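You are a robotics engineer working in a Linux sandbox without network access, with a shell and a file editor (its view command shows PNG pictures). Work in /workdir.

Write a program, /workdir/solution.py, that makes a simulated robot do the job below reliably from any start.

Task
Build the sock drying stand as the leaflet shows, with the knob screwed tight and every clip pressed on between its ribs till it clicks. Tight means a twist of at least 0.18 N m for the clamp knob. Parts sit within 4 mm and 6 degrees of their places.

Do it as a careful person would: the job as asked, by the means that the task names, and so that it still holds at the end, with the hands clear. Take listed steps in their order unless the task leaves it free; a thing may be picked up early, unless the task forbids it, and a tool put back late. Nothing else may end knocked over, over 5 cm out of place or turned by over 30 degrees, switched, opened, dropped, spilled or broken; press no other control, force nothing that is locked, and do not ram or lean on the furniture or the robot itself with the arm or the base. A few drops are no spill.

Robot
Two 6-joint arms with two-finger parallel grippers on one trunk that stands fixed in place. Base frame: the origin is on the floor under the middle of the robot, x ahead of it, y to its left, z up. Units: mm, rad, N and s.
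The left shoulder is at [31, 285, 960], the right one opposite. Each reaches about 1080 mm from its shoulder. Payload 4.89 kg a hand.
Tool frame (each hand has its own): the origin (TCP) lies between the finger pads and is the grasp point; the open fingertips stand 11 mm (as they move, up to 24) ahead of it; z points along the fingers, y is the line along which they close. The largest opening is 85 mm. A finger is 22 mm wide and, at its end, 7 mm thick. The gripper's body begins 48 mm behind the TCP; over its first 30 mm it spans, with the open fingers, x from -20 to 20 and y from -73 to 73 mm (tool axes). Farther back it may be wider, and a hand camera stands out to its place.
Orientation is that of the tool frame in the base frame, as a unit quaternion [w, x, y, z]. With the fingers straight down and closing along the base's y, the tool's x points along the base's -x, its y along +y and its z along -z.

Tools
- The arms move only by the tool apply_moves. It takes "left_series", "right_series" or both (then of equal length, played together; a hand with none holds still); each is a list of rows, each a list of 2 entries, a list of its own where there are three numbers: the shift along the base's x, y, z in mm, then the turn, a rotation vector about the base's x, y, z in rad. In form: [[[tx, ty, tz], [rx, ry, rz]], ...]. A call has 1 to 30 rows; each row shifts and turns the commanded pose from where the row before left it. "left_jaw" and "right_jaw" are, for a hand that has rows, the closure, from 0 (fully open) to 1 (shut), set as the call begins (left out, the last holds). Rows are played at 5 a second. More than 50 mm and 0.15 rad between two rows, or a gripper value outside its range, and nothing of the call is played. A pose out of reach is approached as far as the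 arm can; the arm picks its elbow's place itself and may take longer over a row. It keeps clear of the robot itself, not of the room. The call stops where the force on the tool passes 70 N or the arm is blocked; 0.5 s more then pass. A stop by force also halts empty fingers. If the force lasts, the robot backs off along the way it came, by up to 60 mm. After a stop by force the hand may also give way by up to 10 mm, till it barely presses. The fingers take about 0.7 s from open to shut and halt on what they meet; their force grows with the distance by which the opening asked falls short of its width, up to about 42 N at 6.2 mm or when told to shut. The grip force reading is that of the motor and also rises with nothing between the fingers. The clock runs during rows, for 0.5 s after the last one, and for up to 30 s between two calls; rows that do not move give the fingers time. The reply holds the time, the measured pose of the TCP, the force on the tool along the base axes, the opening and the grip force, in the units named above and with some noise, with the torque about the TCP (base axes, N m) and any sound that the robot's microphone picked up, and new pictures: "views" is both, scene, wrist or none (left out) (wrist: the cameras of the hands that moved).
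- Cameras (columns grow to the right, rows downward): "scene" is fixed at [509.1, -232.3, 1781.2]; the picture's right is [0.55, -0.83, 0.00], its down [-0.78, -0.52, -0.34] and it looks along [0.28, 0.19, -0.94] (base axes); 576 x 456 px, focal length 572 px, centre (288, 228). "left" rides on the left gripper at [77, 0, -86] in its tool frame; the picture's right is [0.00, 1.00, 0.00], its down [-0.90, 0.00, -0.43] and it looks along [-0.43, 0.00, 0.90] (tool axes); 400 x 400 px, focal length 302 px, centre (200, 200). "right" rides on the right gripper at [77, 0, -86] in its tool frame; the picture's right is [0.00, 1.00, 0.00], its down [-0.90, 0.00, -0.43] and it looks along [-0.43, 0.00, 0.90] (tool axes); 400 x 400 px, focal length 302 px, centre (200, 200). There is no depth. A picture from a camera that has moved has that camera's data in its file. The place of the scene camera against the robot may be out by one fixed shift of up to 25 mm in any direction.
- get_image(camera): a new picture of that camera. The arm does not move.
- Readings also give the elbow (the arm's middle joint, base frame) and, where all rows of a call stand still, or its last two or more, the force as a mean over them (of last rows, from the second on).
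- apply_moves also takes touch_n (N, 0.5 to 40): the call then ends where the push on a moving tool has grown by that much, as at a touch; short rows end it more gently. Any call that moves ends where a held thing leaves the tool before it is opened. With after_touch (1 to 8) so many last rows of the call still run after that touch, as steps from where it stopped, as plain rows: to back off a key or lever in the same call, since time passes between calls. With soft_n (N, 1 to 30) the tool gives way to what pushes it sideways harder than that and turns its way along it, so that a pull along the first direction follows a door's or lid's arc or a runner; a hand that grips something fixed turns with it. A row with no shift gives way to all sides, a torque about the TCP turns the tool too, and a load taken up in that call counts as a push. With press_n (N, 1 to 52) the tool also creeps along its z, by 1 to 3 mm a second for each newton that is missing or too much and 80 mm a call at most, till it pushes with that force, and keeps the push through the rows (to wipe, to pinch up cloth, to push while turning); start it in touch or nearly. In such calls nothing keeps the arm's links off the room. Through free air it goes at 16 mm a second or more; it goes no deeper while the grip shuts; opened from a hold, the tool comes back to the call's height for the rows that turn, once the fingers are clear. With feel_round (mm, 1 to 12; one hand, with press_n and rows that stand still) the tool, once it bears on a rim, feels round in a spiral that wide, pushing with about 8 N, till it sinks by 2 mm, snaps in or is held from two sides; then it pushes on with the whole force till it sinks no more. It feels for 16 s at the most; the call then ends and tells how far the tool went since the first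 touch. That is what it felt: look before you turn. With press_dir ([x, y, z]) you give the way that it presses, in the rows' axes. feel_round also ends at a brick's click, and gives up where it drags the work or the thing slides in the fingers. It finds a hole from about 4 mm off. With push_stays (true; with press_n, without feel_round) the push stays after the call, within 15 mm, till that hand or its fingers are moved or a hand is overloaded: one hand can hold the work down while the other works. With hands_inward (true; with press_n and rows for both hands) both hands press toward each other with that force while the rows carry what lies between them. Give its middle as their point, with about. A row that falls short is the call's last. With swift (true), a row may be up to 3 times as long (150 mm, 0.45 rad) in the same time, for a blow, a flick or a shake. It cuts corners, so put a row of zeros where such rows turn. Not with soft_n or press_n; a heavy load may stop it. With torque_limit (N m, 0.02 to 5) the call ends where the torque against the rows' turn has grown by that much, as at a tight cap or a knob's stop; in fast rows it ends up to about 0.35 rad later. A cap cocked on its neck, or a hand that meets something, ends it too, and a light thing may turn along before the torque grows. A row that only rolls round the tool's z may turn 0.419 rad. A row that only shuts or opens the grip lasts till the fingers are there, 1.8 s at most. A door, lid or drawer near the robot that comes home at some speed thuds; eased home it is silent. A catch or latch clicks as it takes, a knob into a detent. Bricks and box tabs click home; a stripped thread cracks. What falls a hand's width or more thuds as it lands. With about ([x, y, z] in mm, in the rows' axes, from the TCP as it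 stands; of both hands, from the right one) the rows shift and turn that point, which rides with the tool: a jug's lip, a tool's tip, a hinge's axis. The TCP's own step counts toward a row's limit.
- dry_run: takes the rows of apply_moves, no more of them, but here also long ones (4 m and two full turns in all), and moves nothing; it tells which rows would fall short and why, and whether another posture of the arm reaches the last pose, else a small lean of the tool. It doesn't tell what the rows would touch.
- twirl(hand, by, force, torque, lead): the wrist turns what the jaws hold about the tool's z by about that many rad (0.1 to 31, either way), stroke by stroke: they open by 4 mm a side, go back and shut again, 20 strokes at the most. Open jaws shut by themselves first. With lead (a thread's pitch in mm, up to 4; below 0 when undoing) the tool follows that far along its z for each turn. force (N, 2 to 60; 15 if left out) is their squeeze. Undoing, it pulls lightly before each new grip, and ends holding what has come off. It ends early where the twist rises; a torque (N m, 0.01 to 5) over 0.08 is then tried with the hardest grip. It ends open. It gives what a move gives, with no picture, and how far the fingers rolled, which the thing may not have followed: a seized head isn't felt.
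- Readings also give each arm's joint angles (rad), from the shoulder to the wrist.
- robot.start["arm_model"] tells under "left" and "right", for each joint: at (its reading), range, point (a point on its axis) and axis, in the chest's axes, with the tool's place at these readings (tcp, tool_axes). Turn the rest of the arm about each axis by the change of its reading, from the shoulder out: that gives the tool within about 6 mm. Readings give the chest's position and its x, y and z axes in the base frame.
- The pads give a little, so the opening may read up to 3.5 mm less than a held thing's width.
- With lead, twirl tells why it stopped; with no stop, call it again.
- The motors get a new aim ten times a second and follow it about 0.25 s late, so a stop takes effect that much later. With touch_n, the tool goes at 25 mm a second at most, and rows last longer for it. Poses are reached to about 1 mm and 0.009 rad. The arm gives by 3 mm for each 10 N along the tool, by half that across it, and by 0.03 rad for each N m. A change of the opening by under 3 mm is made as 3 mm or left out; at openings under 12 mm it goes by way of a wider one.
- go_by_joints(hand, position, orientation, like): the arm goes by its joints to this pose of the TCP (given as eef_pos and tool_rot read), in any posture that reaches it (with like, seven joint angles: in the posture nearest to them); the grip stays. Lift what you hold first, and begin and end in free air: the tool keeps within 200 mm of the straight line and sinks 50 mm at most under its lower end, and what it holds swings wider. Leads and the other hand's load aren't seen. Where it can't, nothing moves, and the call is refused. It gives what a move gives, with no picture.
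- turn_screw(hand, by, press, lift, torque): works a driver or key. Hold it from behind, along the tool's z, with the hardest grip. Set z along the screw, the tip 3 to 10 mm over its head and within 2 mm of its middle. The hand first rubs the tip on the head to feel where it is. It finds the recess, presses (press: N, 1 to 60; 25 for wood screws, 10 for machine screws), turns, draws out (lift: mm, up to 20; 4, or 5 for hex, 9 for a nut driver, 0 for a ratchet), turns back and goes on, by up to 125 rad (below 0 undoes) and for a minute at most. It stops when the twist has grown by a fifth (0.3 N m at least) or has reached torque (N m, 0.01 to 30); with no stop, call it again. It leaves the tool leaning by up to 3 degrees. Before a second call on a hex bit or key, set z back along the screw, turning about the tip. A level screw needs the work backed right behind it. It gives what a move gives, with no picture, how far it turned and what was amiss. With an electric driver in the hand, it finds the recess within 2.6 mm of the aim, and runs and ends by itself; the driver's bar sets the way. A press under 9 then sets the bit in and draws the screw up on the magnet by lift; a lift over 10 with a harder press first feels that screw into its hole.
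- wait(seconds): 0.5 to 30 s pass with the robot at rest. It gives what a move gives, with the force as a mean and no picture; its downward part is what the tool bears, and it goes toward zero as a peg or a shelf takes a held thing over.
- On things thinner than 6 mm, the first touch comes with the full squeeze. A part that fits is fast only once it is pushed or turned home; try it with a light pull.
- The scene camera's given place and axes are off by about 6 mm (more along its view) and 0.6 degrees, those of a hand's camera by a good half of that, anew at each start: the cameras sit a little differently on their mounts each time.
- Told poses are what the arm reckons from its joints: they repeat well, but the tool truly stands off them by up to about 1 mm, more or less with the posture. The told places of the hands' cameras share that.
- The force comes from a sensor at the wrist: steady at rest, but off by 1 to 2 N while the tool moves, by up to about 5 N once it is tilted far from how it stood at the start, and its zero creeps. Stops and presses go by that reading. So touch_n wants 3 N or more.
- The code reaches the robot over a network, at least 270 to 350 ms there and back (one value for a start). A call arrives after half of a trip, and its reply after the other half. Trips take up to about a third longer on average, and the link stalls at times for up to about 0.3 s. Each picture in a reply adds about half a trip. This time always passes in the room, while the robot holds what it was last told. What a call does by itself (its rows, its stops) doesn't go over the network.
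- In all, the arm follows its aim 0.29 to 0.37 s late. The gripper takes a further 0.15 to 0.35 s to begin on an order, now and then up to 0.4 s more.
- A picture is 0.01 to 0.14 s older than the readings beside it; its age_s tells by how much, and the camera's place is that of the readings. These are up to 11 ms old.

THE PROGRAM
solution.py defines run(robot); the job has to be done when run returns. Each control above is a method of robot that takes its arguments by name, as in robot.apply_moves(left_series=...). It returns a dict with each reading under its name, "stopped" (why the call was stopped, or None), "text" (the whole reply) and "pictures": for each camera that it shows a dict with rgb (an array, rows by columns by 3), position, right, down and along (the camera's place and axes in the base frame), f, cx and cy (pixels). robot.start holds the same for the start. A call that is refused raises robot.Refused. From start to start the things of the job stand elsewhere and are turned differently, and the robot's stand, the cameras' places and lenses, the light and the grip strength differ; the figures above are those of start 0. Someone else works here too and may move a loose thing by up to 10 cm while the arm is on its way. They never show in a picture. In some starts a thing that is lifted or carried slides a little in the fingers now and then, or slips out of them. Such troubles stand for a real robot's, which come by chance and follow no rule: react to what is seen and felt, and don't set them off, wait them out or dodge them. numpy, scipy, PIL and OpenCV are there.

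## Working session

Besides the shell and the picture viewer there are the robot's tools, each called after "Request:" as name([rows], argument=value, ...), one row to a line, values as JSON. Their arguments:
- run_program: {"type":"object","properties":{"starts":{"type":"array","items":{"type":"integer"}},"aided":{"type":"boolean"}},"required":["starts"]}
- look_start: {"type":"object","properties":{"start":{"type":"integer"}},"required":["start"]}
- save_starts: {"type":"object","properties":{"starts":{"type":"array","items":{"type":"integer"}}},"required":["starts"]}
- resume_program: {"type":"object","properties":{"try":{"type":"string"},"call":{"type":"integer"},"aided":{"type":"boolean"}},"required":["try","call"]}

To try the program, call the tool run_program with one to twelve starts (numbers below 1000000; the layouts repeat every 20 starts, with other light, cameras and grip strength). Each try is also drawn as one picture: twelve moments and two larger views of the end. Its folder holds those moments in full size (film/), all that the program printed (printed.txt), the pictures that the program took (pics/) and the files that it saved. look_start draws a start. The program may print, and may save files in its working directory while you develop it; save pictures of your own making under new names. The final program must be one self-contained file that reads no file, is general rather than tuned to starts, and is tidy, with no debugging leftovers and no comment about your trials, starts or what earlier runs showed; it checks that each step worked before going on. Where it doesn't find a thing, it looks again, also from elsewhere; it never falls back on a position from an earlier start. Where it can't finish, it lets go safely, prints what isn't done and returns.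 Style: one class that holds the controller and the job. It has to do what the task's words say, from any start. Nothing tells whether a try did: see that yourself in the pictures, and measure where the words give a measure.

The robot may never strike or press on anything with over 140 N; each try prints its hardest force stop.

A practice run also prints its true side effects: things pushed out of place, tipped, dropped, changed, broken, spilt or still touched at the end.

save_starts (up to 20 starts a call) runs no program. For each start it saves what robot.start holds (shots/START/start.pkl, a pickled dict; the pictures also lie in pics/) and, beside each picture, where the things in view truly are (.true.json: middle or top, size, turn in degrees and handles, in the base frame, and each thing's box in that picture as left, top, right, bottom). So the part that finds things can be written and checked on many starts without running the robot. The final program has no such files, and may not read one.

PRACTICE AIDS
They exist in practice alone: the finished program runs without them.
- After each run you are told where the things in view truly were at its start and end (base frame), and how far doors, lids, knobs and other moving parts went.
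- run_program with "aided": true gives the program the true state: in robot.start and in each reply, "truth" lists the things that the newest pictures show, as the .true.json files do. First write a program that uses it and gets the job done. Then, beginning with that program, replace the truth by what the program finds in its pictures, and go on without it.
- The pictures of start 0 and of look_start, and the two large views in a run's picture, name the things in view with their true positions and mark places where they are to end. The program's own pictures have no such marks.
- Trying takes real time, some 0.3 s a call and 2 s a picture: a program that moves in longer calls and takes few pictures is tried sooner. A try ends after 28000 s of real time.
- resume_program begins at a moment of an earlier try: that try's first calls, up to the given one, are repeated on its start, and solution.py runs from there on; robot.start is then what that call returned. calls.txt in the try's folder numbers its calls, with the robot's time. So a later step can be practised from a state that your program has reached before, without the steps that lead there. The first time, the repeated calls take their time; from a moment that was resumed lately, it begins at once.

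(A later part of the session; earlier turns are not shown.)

```bash
cd /workdir && cat src/b_vision.py
```

```text
# ---------------------------------------------------------------------------- vision

# How far a fit may shift (mm) and turn (rad) a thing from where it is thought to be.
ON_TABLE = (15, 15, 0.05, 1e-3, 1e-3, 0.3)
SEEN_BEFORE = (2.5, 2.5, 0.05, 1e-3, 1e-3, 0.04)
AS_GRASPED = (1.0, 0.3, 0.5, 0.003, 0.01, 0.003)
SLID = (5, 0.3, 5, 0.003, 0.15, 0.003)
OFFERED = (2, 2, 0.7, 0.005, 0.005, 0.02)

PADS = make_shape([("dark", np.array([(x, side * y, z) for y in (42.5, 44.5) for x, z in
                                      ((11, -27), (11, 7.5), (8.5, 10), (-8.5, 10), (-11, 7.5), (-11, -27))]))
                   for side in (1, -1)])


def rest(kind, rotation, headings, period=2 * np.pi, usual=True, lift=0.0):
    """One way for a thing to lie on a level top, at evenly spread headings."""
    return Record(usual=usual, poses=[pose(lift * Z, Z * period * k / headings) @ lying(kind, rotation)
                                      for k in range(headings)])


def clip_rests(kind):
    return [rest(kind, 0 * X, 12, np.pi), rest(kind, QUARTER * Y, 24),
            rest(kind, np.pi * X, 12, np.pi, usual=False), rest(kind, QUARTER * X, 24, usual=False)]


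RESTS = dict(
    foot=[rest("foot", 0 * X, 6, QUARTER)],
    batten=[rest("batten", 0 * X, 24, np.pi)],
    hub=[rest("hub", 0 * X, 9, QUARTER), rest("hub", QUARTER * X, 12, np.pi, usual=False)],
    pole=[rest("pole", QUARTER * Y, 72)],
    knob=[rest("knob", 0 * X, 3, QUARTER / 2), rest("knob", np.pi * X, 1, usual=False),
          rest("knob", -109 * DEGREE * X, 18, usual=False)],
    arm=[rest("arm", QUARTER * X, 48), rest("arm", -QUARTER * X, 48), rest("arm", 8.9 * DEGREE * Y, 48),
         rest("arm", np.pi * X, 48, usual=False)],
    blue=clip_rests("blue"), yellow=clip_rests("yellow"))
ACROSS_BATTEN = rest("arm", 0 * X, 48, lift=-20)
LEAST_AREA = dict(foot=6000, batten=2000, hub=900, pole=1100, knob=450, arm=550, blue=300, yellow=300)
SUPPORTS = dict(batten=BATTEN_TOP, foot=DISC_TOP)


def ramp(values, low, high):
    return np.clip((values - low) / (high - low), 0, 1)


def colour_maps(rgb):
    """How far each pixel is of each colour (0 to 1), with the table's brown as the reference."""
    log = np.log(cv2.GaussianBlur(rgb, (0, 0), 0.6) + 4)
    red, blue, light = log[..., 0] - log[..., 1], log[..., 2] - log[..., 1], log.mean(2)
    for least_red, most_blue in ((0.05, -0.08), (0.12, -0.17)):
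        brown = (red > least_red) & (blue < most_blue) & (blue > -0.6) & (light > 4.3)
        if brown.sum() > 2000:
            red, blue = red - np.median(red[brown]) + 0.2, blue - np.median(blue[brown]) - 0.26
    light = light - (np.median(light[brown]) if brown.sum() > 2000 else 5.0)
    warmth, yellowness = (red - blue) / 0.46, -1.3 * red - blue
    lit = ramp(light, -1.5, -1.1)
    cool = ramp(-red, 0.1, 0.22) * lit
    bluish = ramp((blue + 0.26) / np.maximum(0.2 - red, 0.05), 0.45, 0.58)
    neutral = ramp(warmth, 0.7, 0.45) * (1 - cool)
    return dict(
        blue=ramp(blue - red, 0.1, 0.28) * bluish * lit, teal=cool * (1 - bluish),
        yellow=ramp(yellowness, 0.24, 0.4) * ramp(-blue, 0.3, 0.45) * lit,
        white=neutral * ramp(light + 0.3 * warmth, 0.1, 0.25), steel=neutral,
        grey=neutral * ramp(warmth, 0.55, 0.3) * ramp(light, 0.45, 0.25),
        tan=ramp(yellowness + 0.4 * np.maximum(light, 0), 0.08, 0.16) * ramp(warmth, 0.5, 0.7) * ramp(light, -0.4, -0.2),
        dark=ramp(light, -0.3, -0.7))


def make_view(picture, tool, opening, mount):
    """A hand camera's picture; mount is what that camera's told place lacks, in tool axes."""
    rgb = np.asarray(picture["rgb"], np.float32)
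    return Record(
        rgb=rgb, size=rgb.shape[:2], maps=colour_maps(rgb), focal=picture["f"],
        eye=np.array(picture["position"], float) + tool[:3, :3] @ mount,
        axes=np.array([picture[name] for name in ("right", "down", "along")], float),
        centre=np.array([picture["cx"], picture["cy"]]) - 0.5,
        gripper=Record(shape=gripper_shape(round(opening)), pose=tool))


def project(view, points):
    local = (points - view.eye) @ view.axes.T
    return view.centre + view.focal * local[..., :2] / np.maximum(local[..., 2:], 5)


def in_view(view, point):
    return np.abs(project(view, point) - view.centre).max() < 0.5 * view.size[0]


def rays(view, pixels):
    return unit((pixels - view.centre) / view.focal @ view.axes[:2] + view.axes[2])


def at_height(view, pixels, z):
    """Where the rays of these pixels come down to a height."""
    along = rays(view, pixels)
    return view.eye + along * (z - view.eye[2]) / np.minimum(along[..., 2:], -0.05)


def sample(image, pixels):
    """An image's values between its pixels, at an array of rows of places."""
    pixels = pixels.astype(np.float32)
    return cv2.remap(image, pixels[..., 0], pixels[..., 1], cv2.INTER_LINEAR, borderMode=cv2.BORDER_REPLICATE)


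def silhouette(view, shape, at, colour=None):
    """The mask of a shape in a view, or of its solids of one colour."""
    mask = np.zeros(view.size, np.uint8)
    pixels = np.round(np.clip(project(view, placed(at, shape.corners)), -3000, 3000) * 16).astype(np.int32)
    for corners, own_colour in zip(np.split(pixels, shape.splits), shape.colours):
        if colour in (None, own_colour):
            cv2.fillConvexPoly(mask, cv2.convexHull(corners), 1, shift=4)
    return mask


def first_hits(view, pixels, things):
    """The distance, the colour and the thing's index of what the ray of each pixel meets first."""
    along = rays(view, pixels)
    depth, colour, owner = np.full(len(along), np.inf), np.full(len(along), "", "U8"), np.full(len(along), -1)
    for index, thing in enumerate(things):
        way = middle_of(thing) - view.eye
        near = np.nonzero(way @ way - np.maximum(along @ way, 0) ** 2 < thing.shape.radius ** 2)[0]
        if len(near):
            planes = thing.shape.planes
            slope = planes[..., :3] @ (along[near] @ thing.pose[:3, :3]).T + 1e-9
            reach = -(planes @ np.append(placed(inverse(thing.pose), view.eye), 1))[..., None] / slope
            enter = np.where(slope < 0, reach, 0).max(1)
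            enter[enter >= np.where(slope > 0, reach, np.inf).min(1)] = np.inf
            nearer = enter.min(0) < depth[near]
            hit = near[nearer]
            depth[hit], owner[hit] = enter.min(0)[nearer], index
            colour[hit] = thing.shape.colours[enter.argmin(0)[nearer]]
    return depth, colour, owner


def outline(view, thing, others):
    """Points along those edges of a thing that should show, with their outward normals in the view."""
    edges = thing.shape.edges
    eye = np.append(placed(inverse(thing.pose), view.eye), 1)
    a, b, near = project(view, placed(thing.pose, [edges.a, edges.b, edges.near]))
    shows = ((edges.first @ eye > 0) != (edges.second @ eye > 0)) & ~np.isin(edges.colour, ("mirror", "steel"))
    if thing.shape is SHAPES["pole"] and thing.pose[2, 0] > -0.9:
        shows &= edges.colour != "white"    # the polished pole looks white only where it faces up
    counts = np.where(shows, np.clip((norm(b - a, axis=1) - 1) // 2.5, 0, 70), 0).astype(int)
    edge = np.repeat(np.arange(len(counts)), counts)
    share = (np.arange(len(edge)) - (np.cumsum(counts) - counts)[edge] + 1) / (counts[edge] + 1)
    points = placed(thing.pose, edges.a[edge] + share[:, None] * (edges.b - edges.a)[edge])
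    pixels, normals = project(view, points), unit((b - a)[edge][:, ::-1] * (1, -1))
    normals *= np.sign(((pixels - near[edge]) * normals).sum(1))[:, None]
    colours, rim = edges.colour[edge], edges.rim[edge]
    depth, colour, owner = (values.reshape(2, -1) for values in first_hits(
        view, np.vstack([pixels - normals, pixels + 2 * normals]), [thing, *others]))
    keep = ((owner[0] == 0) & (colour[0] == colours) & (rim | (colour[1] != colours))
            & (depth[1] > norm(points - view.eye, axis=1) - 4)
            & (np.minimum(pixels, np.array(view.size[::-1]) - 1 - pixels).min(1) > 3))
    return points[keep], pixels[keep], normals[keep], colours[keep], rim[keep]


def outlines(view, things, others):
    """The outlines of several things, which may hide one another, as one."""
    parts = [outline(view, thing, without(things, thing) + others) for thing in things]
    return Record(**dict(zip(("points", "pixels", "normals", "colours", "rim"), map(np.concatenate, zip(*parts)))))


def edge_offsets(view, line, reach):
    """How far out along each normal the picture's edge lies (px), and how clear it is (0 to 1)."""
    steps = np.arange(-reach - 2, reach + 2.1, 0.5)
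    spots = line.pixels[:, None] + steps[:, None] * line.normals[:, None]
    aside = 0.6 * (line.normals[:, ::-1] * (1, -1))[:, None]
    rgb = (sample(view.rgb, spots + aside) + sample(view.rgb, spots - aside)) / 2
    within = np.zeros(spots.shape[:2])
    for colour in set(line.colours):
        within[line.colours == colour] = sample(view.maps[colour], spots[line.colours == colour])
    if line.rim.any():
        light = rgb[line.rim].mean(2)
        within[line.rim] *= ramp(light / (np.percentile(light * within[line.rim], 75) + 1), 0.55, 0.85)
    slope = norm(rgb[:, 5:-3] - rgb[:, 3:-5], axis=2)
    leaves = np.clip(within[:, :-8] - within[:, 8:], 0, 1)
    steps = steps[4:-4]
    merit = np.sqrt(slope) * (0.1 + leaves) * (1 - 0.4 * (steps / reach) ** 2)
    merit[:, 1:-1] *= (slope[:, 1:-1] >= slope[:, :-2]) & (slope[:, 1:-1] >= slope[:, 2:])
    best, row = merit[:, 1:-1].argmax(1) + 1, np.arange(len(merit))
    before, peak, after = (slope[row, best + k] for k in (-1, 0, 1))
    offsets = steps[best] + 0.25 * (after - before) / np.maximum(2 * peak - before - after, 1e-3)
    return offsets, ramp(peak, 3, 12) * (0.15 + 0.85 * leaves[row, best]) * (merit[row, best] > 0)


def fit(view, things, others, spread, frame=None, reaches=(7, 4, 2.5, 2), start=np.eye(4)):
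    """Moves things as one body onto the picture's edges, as far as spread allows in frame's axes.

    Gives that motion, the number of edge points, the share of them that found their edge,
    and the least such share among those that face one way.
    """
    frame = pose(middle_of(things[0])) if frame is None else frame
    stiffness = np.diag(1 / np.array([*spread, 0.4]) ** 2)
    change, motion = np.append(start[:3, 3], [*turn_between(np.eye(4), start), 0]), frame @ start @ inverse(frame)
    for reach in reaches:
        line = outlines(view, [Record(shape=thing.shape, pose=motion @ thing.pose) for thing in things], others)
        if len(line.points) < 8:
            return Record(motion=np.eye(4), count=0, share=0.0, weakest=0.0)
        offsets, clarity = edge_offsets(view, line, reach)
        wanted, points = (line.pixels * line.normals).sum(1) + offsets, placed(inverse(motion), line.points)
        for scale in reach * np.array([1, 0.5, 0.3, 0.3]):
            world = placed(motion, points)
            pixels = project(view, world)
            misses = wanted - (pixels * line.normals).sum(1) - change[6]
            lean = ((pixels - view.centre) * line.normals).sum(1, keepdims=True)
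            pull = ((view.focal * line.normals @ view.axes[:2] - lean * view.axes[2])
                    / ((world - view.eye) @ view.axes[2])[:, None])
            slopes = np.column_stack([pull @ frame[:3, :3], np.cross(world - frame[:3, 3], pull) @ frame[:3, :3],
                                      np.ones(len(pull))])
            weighted = slopes.T * (0.7 * clarity / (1 + (misses / scale) ** 2))
            change += np.linalg.solve(weighted @ slopes + stiffness, weighted @ misses - stiffness @ change)
            motion = frame @ pose(change[:3], change[3:6]) @ inverse(frame)
    found, weights = ramp(clarity, 0.1, 0.4) * ramp(np.abs(misses), 1.6, 0.8), 1 + 2 * line.rim
    facing = (line.normals @ drum(1, (0,), 36)[:18, :2].T) ** 8
    return Record(motion=motion, count=len(found), share=np.average(found, weights=weights),
                  weakest=((found @ facing + 1) / (facing.sum(0) + 1)).min())


def best_fit(view, things, others, spread, frame, starts, reaches=(12, 7, 4, 2.5, 2)):
    """The best of the fits from where the things are thought to be and from further starts."""
    best = fit(view, things, others, spread, frame, reaches)
    for start in starts:
        if best.share > 0.8 and best.weakest > 0.6:
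            break
        result = fit(view, things, others, spread, frame, reaches, start)
        if result.share + result.weakest > best.share + best.weakest + 0.1 and result.count > best.count / 2:
            best = result
    return best


def mount_error(view):
    """What a camera's told place lacks (tool axes), from where it sees its open fingers' pads."""
    tool = view.gripper.pose
    result = best_fit(view, [Record(shape=PADS, pose=tool)], [], (6, 6, 6, 1e-3, 1e-3, 1e-3), tool,
                      map(pose, box((-4, 4), (-3, 3), (-6, 6))), (14, 8, 4, 2, 2))
    return -(inverse(tool) @ result.motion @ tool)[:3, 3], result.share


def evidence(view, kind, others):
    """For each colour of a kind: 1 where a pixel has it, -1 where not, 0 where other things may be."""
    hidden = silhouette(view, view.gripper.shape, view.gripper.pose)
    for other in others:
        if other.kind not in SUPPORTS:
            hidden |= silhouette(view, other.shape, other.pose)
    hidden = cv2.dilate(hidden, np.ones((5, 5), np.uint8))
    doubt = np.max([view.maps[colour] for colour in ("blue", "yellow", "teal", "white", "steel", "dark")], 0)
    if kind == "batten":
        hidden |= cv2.dilate((view.maps["white"] > 0.5).astype(np.uint8), np.ones((5, 5), np.uint8))
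    return {colour: (1 - hidden) * (view.maps[colour] - (1 - view.maps[colour]) * (1 - 0.7 * doubt))
            for colour in set(SHAPES[kind].colours) - {"mirror"}}


def support_under(point, others, margin=0.0):
    """The batten or the foot, if one of them lies under a point."""
    for other in others:
        if other.kind in SUPPORTS and distance_to(other, [(*point[:2], TABLE + 0.01)])[0] < margin:
            return other
    return None


def guesses(view, kind, maps, pixel, others):
    """For each way of resting, the poses near a pixel whose silhouettes cover the most evidence."""
    shape, spot = SHAPES[kind], at_height(view, pixel, TABLE + 12)
    rests = [(None, way) for way in RESTS[kind]]
    support = support_under(spot, others, 0.7 * shape.radius) if kind not in SUPPORTS else None
    if support:
        rests += [(support, way) for way in RESTS[kind] + [ACROSS_BATTEN] * (kind == "arm" and support.kind == "batten")]
    axes = tool_axes(unit(spot - view.eye), unit(np.cross(spot - view.eye, view.axes[0]))).T
    per_mm, half = min(0.7, 50 / shape.radius), 1.1 * shape.radius
    small, large = (Record(eye=view.eye, axes=axes, focal=per_mm * norm(spot - view.eye),
                           size=(2 * reach + 1,) * 2, centre=np.full(2, reach))
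                    for reach in (int(half * per_mm), int(1.8 * half * per_mm)))
    grid = project(view, view.eye + 100 * rays(large, np.indices(large.size)[::-1].transpose(1, 2, 0)))
    seen = np.minimum(grid, np.array(view.size[::-1]) - 1 - grid).min(2) >= 0
    windows = {colour: sample(cv2.GaussianBlur(values, (3, 3), 0), grid) * seen for colour, values in maps.items()}
    kept = []
    for support, way in rests:
        scored = []
        for at in way.poses:
            middle = placed(at, shape.middle) + (SUPPORTS[support.kind] * Z if support else 0)
            at = shifted(at, at_height(view, pixel, middle[2]) - placed(at, shape.middle))
            scores = sum(cv2.matchTemplate(window, silhouette(small, shape, at, colour).astype(np.float32),
                                           cv2.TM_CCORR) for colour, window in windows.items())
            _, score, _, corner = cv2.minMaxLoc(scores)
            place = at_height(large, corner + small.centre, middle[2])
            if kind in SUPPORTS or support_under(place, others) is support:
                scored.append((score, way.usual, shifted(at, place - placed(at, shape.middle))))
        chosen = []
        for option in sorted(scored, key=lambda option: -option[0]):
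            differs = all(norm(turn_between(option[2], other[2])) > 0.6 for other in chosen)
            if len(way.poses) < 7 or differs and len(chosen) < 2:
                chosen.append(option)
        kept += chosen
    best = max([option[0] for option in kept], default=0)
    return [(usual, at) for score, usual, at in kept if score > 0.55 * best]


def coverage(view, maps, thing):
    """The evidence that a thing's silhouette covers, and all that it could, in square mm."""
    pixels = np.argwhere(silhouette(view, thing.shape, thing.pose))[:, ::-1]
    stride = 1 + len(pixels) // 3000
    pixels = pixels[::stride]
    colours = first_hits(view, pixels, [thing])[1]
    values = np.concatenate([maps[colour][tuple(pixels[colours == colour].T[::-1])] for colour in maps])
    return np.array([values.sum(), np.abs(values).sum()]) * stride * (norm(middle_of(thing) - view.eye) / view.focal) ** 2


def judge(views, all_maps, kind, at, others):
    """Fits a guess to the first view and weighs it against the evidence and the edges of them all."""
    thing, covered, edges = make_thing(kind, at), np.zeros(2), np.zeros(2)
    for view, maps in zip(views, all_maps):
        if view is views[0]:
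            result = fit(view, [thing], [view.gripper, *others], ON_TABLE)
            thing.pose = at = result.motion @ at
            thing.seen = coverage(view, maps, thing)[1]
        else:
            result = fit(view, [thing], [view.gripper, *others], SEEN_BEFORE, reaches=(5, 2.5, 2))
            at = result.motion @ thing.pose
        covered += coverage(view, maps, make_thing(kind, at))
        edges += result.count * np.array([result.share, 1])
    thing.fill, thing.share = covered[0] / max(covered[1], 1), edges[0] / max(edges[1], 1)
    thing.score = covered[0] * thing.share
    return thing


def seeds(view, maps, kind):
    """The middles of the patches where a kind may lie, each with its promise and its mask."""
    mask = (np.max([maps[colour] for colour in maps if colour != "steel"], 0) > 0.3).astype(np.uint8)
    unseen = np.pad(np.abs(list(maps.values())).max(0)[2:-2, 2:-2] < 1e-6, 2, constant_values=True)
    unseen = cv2.dilate(unseen.astype(np.uint8), np.ones((5, 5), np.uint8))
    count, labels, stats, middles = cv2.connectedComponentsWithStats(mask)
    cut = np.bincount(labels[unseen > 0], minlength=count)
    for label in range(1, count):
        spot = at_height(view, middles[label], TABLE + 12)
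        area = stats[label, cv2.CC_STAT_AREA] * (norm(spot - view.eye) / view.focal) ** 2
        if area > LEAST_AREA[kind] and 540 < spot[0] < 1230 and abs(spot[1]) < 750:
            patch = labels == label
            if kind != "pole" or (maps["teal"][patch] > 0.3).sum() > 15:
                promise = min(area / LEAST_AREA[kind], 3) - cut[label] / 10 - norm(middles[label] - view.centre) / 200
                yield promise, middles[label], patch


def find(views, kind, others, count, near=None, within=np.inf):
    """Finds up to so many things of a kind, besides the others, that lie at rest in the views."""
    found, rejected = [], [np.zeros(view.size, bool) for view in views]
    for _ in range(count + 5):
        if len(found) == count:
            break
        all_maps = [evidence(view, kind, others + found) for view in views]
        options = []
        for index, view in enumerate(views):
            for promise, pixel, patch in seeds(view, all_maps[index], kind):
                way = 0 if near is None else norm(at_height(view, pixel, near[2]) - near)
                if rejected[index][patch].mean() < 0.5 and way < within:
                    options.append((promise - way / 5, index, pixel, patch))
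        if not options:
            break
        _, index, pixel, patch = max(options, key=lambda option: option[0])
        spot = at_height(views[index], pixel, TABLE + 12)
        order = [index] + [k for k, view in enumerate(views) if k != index and in_view(view, spot)]
        judged = [(judge([views[k] for k in order], [all_maps[k] for k in order], kind, at, others + found), usual)
                  for usual, at in guesses(views[index], kind, all_maps[index], pixel, others + found)]
        best = max(judged, key=lambda pair: pair[0].score * (1 if pair[1] else 0.85), default=[None])[0]
        if best and best.fill > (0.7 if kind in SUPPORTS else 0.35) and best.share > 0.5 and best.seen > LEAST_AREA[kind]:
            found.append(best)
        else:
            rejected[index] |= patch
    return found


def find_leaflet(views):
    """The leaflet, from the longest straight white edge that faces the robot; views look away from it."""
    points = []
    for view in views:
        free = cv2.dilate(silhouette(view, view.gripper.shape, view.gripper.pose), np.ones((9, 9), np.uint8)) == 0
        pale = view.maps["steel"] > 0.5
        rows, columns = np.nonzero(pale[1:] & ~pale[:-1] & free[1:])
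        points.append(at_height(view, np.column_stack([columns, rows + 1.0]), TABLE)[:, :2])
    points = np.unique(np.round(np.vstack(points) / 3) * 3, axis=0)
    points = points[(points[:, 0] > 800) & (points[:, 0] < 1200) & (np.abs(points[:, 1]) < 650)]
    best, most = None, 50
    for heading in np.arange(-45, 46) * DEGREE:
        depth, side = (points @ turn(heading * Z)[:2, :2]).T
        cells = np.histogram2d(depth, side, (np.arange(300, 1500, 3), np.arange(-1400, 1400, 4)))[0]
        cells = cv2.dilate((cells > 0).astype(np.float32), np.ones((3, 1), np.uint8))
        votes = cv2.GaussianBlur(cv2.boxFilter(cells, -1, (105, 1), normalize=False), (9, 3), 0)
        _, score, _, (column, row) = cv2.minMaxLoc(votes)
        if score > most:
            best, most = pose(rotation=heading * Z) @ pose((301.5 + 3 * row, 4 * column - 1398, TABLE)), score
    return None if best is None else make_thing("leaflet", best)
```

```bash
cd /workdir && cat src/c_plan.py
```

```text
# ---------------------------------------------------------------------------- the robot's arms

UPPER_ARM, FOREARM, SIDESTEP, WRIST, HAND = 425.0, 392.0, 134.0, 100.0, 242.0
SPARE = np.array([0.1, 0.1, 0.2, 0.15, 0.1, 0.15])   # joint travel that a plan leaves for corrections
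ROW_SHIFT, ROW_TURN, ROW_ROLL, MOST_ROWS = 46.0, 0.138, 0.4, 30
FREE = 12.0                # clearance of fast moves
CRUISE = TABLE + 55        # no loose part stands higher than this


def make_arm(start, hand):
    """An arm's data.  The left arm is worked out as the mirror image of the right one."""
    model = start["arm_model"][hand]
    limits = np.delete(model["range"], 2, 0) + (0.04, -0.04)
    limits[2, 0], limits[4] = 0.15, (0.25, 2.8)
    return Record(name=hand, base=np.add(start["chest position"], model["point"][0]), limits=limits,
                  mirror=np.array([1, -1 if hand == "left" else 1, 1]), mount=0 * X, part=None, clicked=False)


def dot(a, b):
    return (a * b).sum(-1)


def swung(angle, first, second):
    """The directions at these angles from a first axis towards a second one."""
    return np.cos(angle)[..., None] * first + np.sin(angle)[..., None] * second


def solve(arm, tools, spare=0.0):
    """The joint angles for tool poses, with the elbow up; nan where a pose is out of range."""
    tools = np.asarray(tools)
    across, pointing = tools[..., :3, 0] * arm.mirror, tools[..., :3, 2] * arm.mirror
    wrist = (tools[..., :3, 3] - arm.base) * arm.mirror - HAND * pointing
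    with np.errstate(invalid="ignore"):
        heading = np.arctan2(wrist[..., 1], wrist[..., 0]) - np.arcsin(SIDESTEP / apart(wrist, 0))
        out, side = swung(heading, X, Y), swung(heading, Y, -X)
        pitch = np.arctan2(-dot(pointing, out), -pointing[..., 2])
        axis = swung(pitch, out, -Z)
        far, high = dot(wrist - WRIST * axis, out), (wrist - WRIST * axis)[..., 2]
        elbow = np.arccos((far ** 2 + high ** 2 - UPPER_ARM ** 2 - FOREARM ** 2) / (2 * UPPER_ARM * FOREARM))
        shoulder = np.arctan2(far, high) - np.arctan2(FOREARM * np.sin(elbow), UPPER_ARM + FOREARM * np.cos(elbow))
        roll = np.arctan2(dot(np.cross(across, axis), pointing), -dot(across, axis))
        joints = np.stack([heading, shoulder, elbow, shoulder + elbow - pitch,
                           np.arccos(dot(pointing, side)), roll], -1)
        within = ((joints > arm.limits[:, 0] + spare) & (joints < arm.limits[:, 1] - spare)).all(-1)
    return np.where(within[..., None], joints, np.nan)


def forward(arm, joints):
    """The tool poses for rows of joint angles, and spheres (x, y, z, radius) that cover the links."""
    heading, shoulder, elbow, wrist, bend, roll = np.atleast_2d(joints).T
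    out, side, pitch = swung(heading, X, Y), swung(heading, Y, -X), shoulder + elbow - wrist
    upper, fore = UPPER_ARM * swung(shoulder, Z, out), FOREARM * swung(shoulder + elbow, Z, out)
    axis, pointing = swung(pitch, out, -Z), swung(bend, side, swung(pitch, -Z, -out))
    across = swung(roll, -axis, np.cross(axis, pointing)) * arm.mirror
    knuckle = upper + fore + SIDESTEP * side
    tools = np.tile(np.eye(4), (len(heading), 1, 1))
    tools[:, :3] = np.stack([across, np.cross(pointing * arm.mirror, across), pointing * arm.mirror,
                             arm.base + (knuckle + WRIST * axis + HAND * pointing) * arm.mirror], -1)
    links = ([(k * upper + 138 * side, 70) for k in (0.5, 0.75, 1)]
             + [(upper + k * fore + 7 * side, 62 - 12 * k) for k in np.linspace(0, 1, 9)]
             + [(knuckle - k * side, 52) for k in (160, 90, 45)] + [(knuckle + k * axis, 52) for k in (-30, 10, 55)])
    return tools, np.stack([np.column_stack([arm.base + centre * arm.mirror, np.full(len(centre), radius)])
                            for centre, radius in links], 1)


@functools.lru_cache(maxsize=None)
def hand_spheres(opening):
    """Spheres that cover the gripper, its camera and the last joint, in tool axes."""
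    inner, tip = opening / 2, fingertip(opening)
    half = ([(x, inner + 3.75, tip - z, 3.75) for x in (-7, 0, 7) for z in (3.75, 12, 22, 32)]
            + [(x, inner + 10, tip - z, 8) for x in (-4, 4) for z in (16, 28)]
            + [(0, inner + 19, tip - 44, 17), (0, 25, -68, 23), (0, 53, -68, 24), (0, 38, -95, 32)])
    return np.array(half + [(x, -y, z, radius) for x, y, z, radius in half]
                    + [(0, 0, -70, 23), (66, 0, -100, 33), (86, 0, -103, 33)]
                    + [(0, 0, -z, 49) for z in (105, 140, 175, 210, 245, 275)])


@functools.lru_cache(maxsize=None)
def part_points(kind):
    """Points all along a part's edges."""
    edges = SHAPES[kind].edges
    points = np.vstack([np.linspace(a, b, 2 + int(norm(b - a) / 10)) for a, b in zip(edges.a, edges.b)])
    return points[np.unique(np.round(points / 7) + 0.0, axis=0, return_index=True)[1]]


def body(arm, joints, opening, load=None):
    """For each row of joint angles, the spheres of the whole arm and of a load (kind, pose in the tool)."""
    tools, links = forward(arm, joints)
    own = hand_spheres(round(opening))
    if load:
        own = np.vstack([own, np.pad(placed(load[1], part_points(load[0])), ((0, 0), (0, 1)))])
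    centres = own[:, :3] @ tools[:, :3, :3].transpose(0, 2, 1) + tools[:, None, :3, 3]
    return np.hstack([np.dstack([centres, np.tile(own[:, 3], (len(tools), 1))]), links])


def clearance(spheres, things, other=None, floor=TABLE):
    """For each row of spheres, its least gap to a floor, to things and to the other arm's spheres."""
    centres, radii = spheres[..., :3], spheres[..., 3]
    gaps = centres[..., 2] - radii - floor
    for thing in things:
        way = centres - middle_of(thing)
        near = dot(way, way) < (radii + thing.shape.radius + 2 * FREE) ** 2
        if near.any():
            gaps[near] = np.minimum(gaps[near], distance_to(thing, centres[near]) - radii[near])
    if other is not None:
        ways = cdist(centres.reshape(-1, 3), other[:, :3]) - other[:, 3]
        gaps = np.minimum(gaps, ways.min(1).reshape(gaps.shape) - radii)
    return gaps.min(1)


def rows_needed(tools):
    """For each step between these poses, the share of a row that it takes."""
    tools = np.asarray(tools)
    cosines = ((tools[1:, :3, :3] * tools[:-1, :3, :3]).sum((1, 2)) - 1) / 2
    return np.maximum(norm(np.diff(tools[:, :3, 3], axis=0), axis=1) / ROW_SHIFT,
                      np.arccos(np.clip(cosines, -1, 1)) / ROW_TURN)


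def straight(start, end, step=ROW_SHIFT):
    """The poses, one a row, along a straight way."""
    shift, rotation = end[:3, 3] - start[:3, 3], turn_between(start, end)
    count = int(max(norm(shift) / step, norm(rotation) / ROW_TURN)) + 1
    return [pose(start[:3, 3] + k / count * shift, turn(k / count * rotation) @ start[:3, :3])
            for k in range(1, count + 1)]


def joint_way(arm, start, end, per_row=1):
    """The joint angles, so many a row, of an even move of all joints."""
    rows = int(10 * rows_needed(forward(arm, np.linspace(start, end, 11))[0]).max()) + 1
    return np.linspace(start, end, per_row * rows + 1)[1:]


def route(arm, start, end, things, other, opening, load=None):
    """The tool poses, one a row, of a free way between two postures, or None."""
    def gap(joints):
        return clearance(body(arm, joints, opening, load), things, other, CRUISE).min()

    def detours(joints):
        tool = forward(arm, joints)[0][0]
        inward = unit((arm.base - tool[:3, 3]) * (1, 1, 0))
        tools = [shifted(tool, up * Z + back * inward) for up in (60, 130, 200, 270, 350) for back in (0, 50, 130)]
        if load:    # what slips out of the hand is to fall on the table
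            tools = [via for via in tools if via[0, 3] > min(tool[0, 3] - 10, 680)]
        return [joints] + [via for via in solve(arm, tools, SPARE) if not np.isnan(via[0])]

    postures = detours(start)
    count = len(postures)
    postures += detours(end)
    places = forward(arm, postures)[0][:, :3, 3]
    least = {0: min(FREE, gap(start)) - 2, count: min(FREE, gap(end)) - 2}

    @functools.lru_cache(maxsize=None)
    def free(a, b):
        needed = min(least.get(a, FREE), least.get(b, FREE))
        return a == b or gap(joint_way(arm, postures[a], postures[b], 3)) > needed

    ways = [(0, a, b, count) for a in range(count) for b in range(count, len(postures))]
    for way in sorted(ways, key=lambda way: norm(np.diff(places[list(way)], axis=0), axis=1).sum()):
        if free(*way[:2]) and free(*way[2:]) and free(*way[1:3]):
            legs = [joint_way(arm, postures[a], postures[b]) for a, b in zip(way, way[1:]) if a != b]
            return list(forward(arm, np.vstack(legs))[0])
    return None


def way_out(arm, tool, direction, least, things, opening, load=None, other=None, spare=SPARE):
    """The nearest pose in free air, least or more along a straight line that the hand can follow."""
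    for lengths in np.arange(0, 324, 12).reshape(3, -1):
        tools = np.array([shifted(tool, length * direction) for length in lengths])
        joints = solve(arm, tools, spare)
        reached = np.isnan(joints[:, 0]).cumsum() == 0
        if not reached[0]:
            return None
        spheres = body(arm, joints[reached], opening, load)
        gaps = clearance(spheres, things, other)
        if lengths[0] == 0:
            needed = min(1, gaps[0] - 1) if load else 1    # a load starts out in touch with what bears it
        for at, length, gap, low in zip(tools, lengths, gaps, clearance(spheres, [], None, CRUISE)):
            if gap < needed:
                return None
            if length >= least and min(gap, low) > FREE:
                return at
        if not reached[-1]:
            return None
    return None


# ---------------------------------------------------------------------------- grasps and seats

TILTS = np.array([0, 15, -15, 30, -30, 45, -45, 60, -60]) * DEGREE
SLACK = 18.0               # how much wider than a part the fingers open


def hold(closing, width, bite, beyond, toward=-Z, angles=(0, 180), final=(-1, -1), camera=0 * X,
         limit=np.inf, cost=0.0):
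    """One way to hold a part, in its own axes.

    The fingers close on that width with their tips so far beyond the bite point.  They point at
    one of the angles (degrees) from toward, and reach no farther that way than limit.  At the
    final angles, with the camera on that side, the hand can put the part into its seat.
    """
    return Record(**locals())


CLIP_HOLDS = [hold(Y, 21, (0, 0, 46), 9, angles=(0, 95), final=(0, 31), limit=-36),
              hold(X, 16, (0, 0, 40), 8, cost=1), hold(Z, 53, (0, 0, 26.5), 4, cost=3)]
HOLDS = dict(
    foot=[hold(axis, 32, (0, 0, 31), 10, limit=-15) for axis in (X, Y)],
    pole=[hold(axis, 16, (0, 0, z), 5, final=(40, 61), camera=-Z, cost=abs(z - 105) / 30)
          for axis in (X, Y) for z in (105, 75, 135)],
    hub=[hold(axis, 58, (0, 0, 12), 5, final=(0, 31)) for axis in (X, Y)],
    arm=[hold(Y, 12, (28, 0, 7), 4.5, final=(0, 31), camera=-X, limit=-1.5, angles=(0, 70)),
         hold(Y, 12, (80, 0, 7), 4.5, cost=1), hold(Z, 14, (80, 0, 7), 5),
         hold(X, 8, (0, 0, -8), 4, toward=Z, angles=(40, 50), cost=3),
         hold(X, 8, (0, 0, -17), 4, angles=(40, 50), cost=4)],
    knob=[way for axis in drum(1, (0,), 16)[1:8:2] for way in (
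        hold(axis, 34.5, (0, 0, 15), 8, angles=(0, 95), final=(0, 16), limit=-6.5),
        hold(axis, 48, (0, 0, 2), 6, toward=Z, angles=(0, 95), cost=2))],
    blue=CLIP_HOLDS, yellow=CLIP_HOLDS)


def grasps(kind, at, floor):
    """The grasps of a part in a pose that keep the fingers above a floor; their poses are in its axes."""
    up = at[2, :3]
    for way in HOLDS[kind]:
        if abs(way.closing @ up) > 0.3:
            continue
        down = unit((way.closing @ up) * way.closing - up)
        for tilt in TILTS:
            pointing = turn(tilt * way.closing) @ down
            angle = np.arccos(np.clip(pointing @ way.toward, -1, 1)) / DEGREE
            if not way.angles[0] <= angle <= way.angles[1]:
                continue
            corners = way.bite + way.beyond * pointing + np.outer((11, -11), np.cross(way.closing, pointing))
            corners -= way.toward * max(0, (corners @ way.toward).max() - way.limit)
            corners -= down * max(0, floor + 2.5 - placed(at, corners)[:, 2].min())
            for side in (1, -1):
                axes = tool_axes(pointing, side * way.closing)
                yield Record(pose=pose(corners.mean(0) - fingertip(way.width) * pointing, axes), width=way.width,
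                             final=way.final[0] <= angle <= way.final[1] and axes[:, 0] @ way.camera >= 0,
                             cost=way.cost + 2 * tilt ** 2)


def hands_fit(first, second):
    """Whether two open hands can be at these grasps of one part at the same time."""
    a, b = (hand_spheres(round(grasp.width + SLACK)) for grasp in (first, second))
    return (cdist(placed(first.pose, a[:, :3]), placed(second.pose, b[:, :3])) - a[:, 3:] - b[:, 3]).min() > 2


def seat(base, places, turns, entry, rise, aside=0.0):
    """Where a kind goes on the part that bears it, and in how many turns about its own z.

    It may first touch at entry above its seat.  The hand stops to look at rise above it, and so far
    aside that the held part does not hide the other.
    """
    return Record(base=base, entry=entry, rise=rise, aside=aside,
                  poses=[place @ pose(rotation=2 * np.pi * k / turns * Z) for place in places for k in range(turns)])


THREAD, PITCH = 7.5, 1.25      # how far the knob goes down the stud once the threads meet, and how far a turn
SEATS = dict(
    pole=seat("foot", [pose((0, 0, 12))], 4, 32, 52),
    hub=seat("pole", [pose((0, 0, 178))], 4, 53, 71, 28),
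    arm=seat("hub", [pose(rotation=k * QUARTER * Z) @ pose((20, 0, 24)) for k in range(4)], 1, 20, 50, 8),
    knob=seat("pole", [pose((0, 0, 216 + THREAD))], 4, 7.5, 27, 15),
    blue=seat("arm", [pose((52, 0, -34))], 2, 51, 69),
    yellow=seat("arm", [pose((108, 0, -34))], 2, 51, 69))
COUNTS = dict(foot=1, batten=1, hub=1, pole=1, knob=1, arm=4, blue=4, yellow=4)

# The rests in which a part may be set down, each with the number of regrasps that it then still needs.
SET_DOWN = {kind: list(zip(ranks, RESTS[kind])) for kind, ranks in dict(
    pole=(0,), hub=(0, 1), knob=(0, 2, 1), arm=(1, 1, 0), blue=(0, 1), yellow=(0, 1)).items()}
SITE_HEADING = -13 * DEGREE    # the stand's arms then lie aslant to the reach of both hands

# The height at which a part pivots in its seat, and the play that it has there.
PLAY = dict(pole=(16, (0.7, 0.7, 1e-3, 0.02, 0.02, 0.03)), hub=(12, (0.3, 0.3, 1e-3, 0.03, 0.03, 0.02)),
            arm=(0, (0.2, 0.2, 1e-3, 1e-3, 0.04, 0.03)))


def seat_pose(kind, base, place):
    """The upright pose over which a part goes down into a seat of a base that may lean."""
    at, entry = base.pose @ place, SEATS[kind].entry
    return pose(placed(at, entry * Z) - entry * Z, heading_of(at) * Z)


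def finished_stand(at):
    """The parts of the whole stand, with its foot in this pose."""
    things = [make_thing("foot", at)]
    for kind, where in SEATS.items():
        places = {tuple(place[:3, 3].round()): place for place in where.poses}.values()
        things += [make_thing(kind, base.pose @ place) for base in things if base.kind == where.base for place in places]
    return things
```

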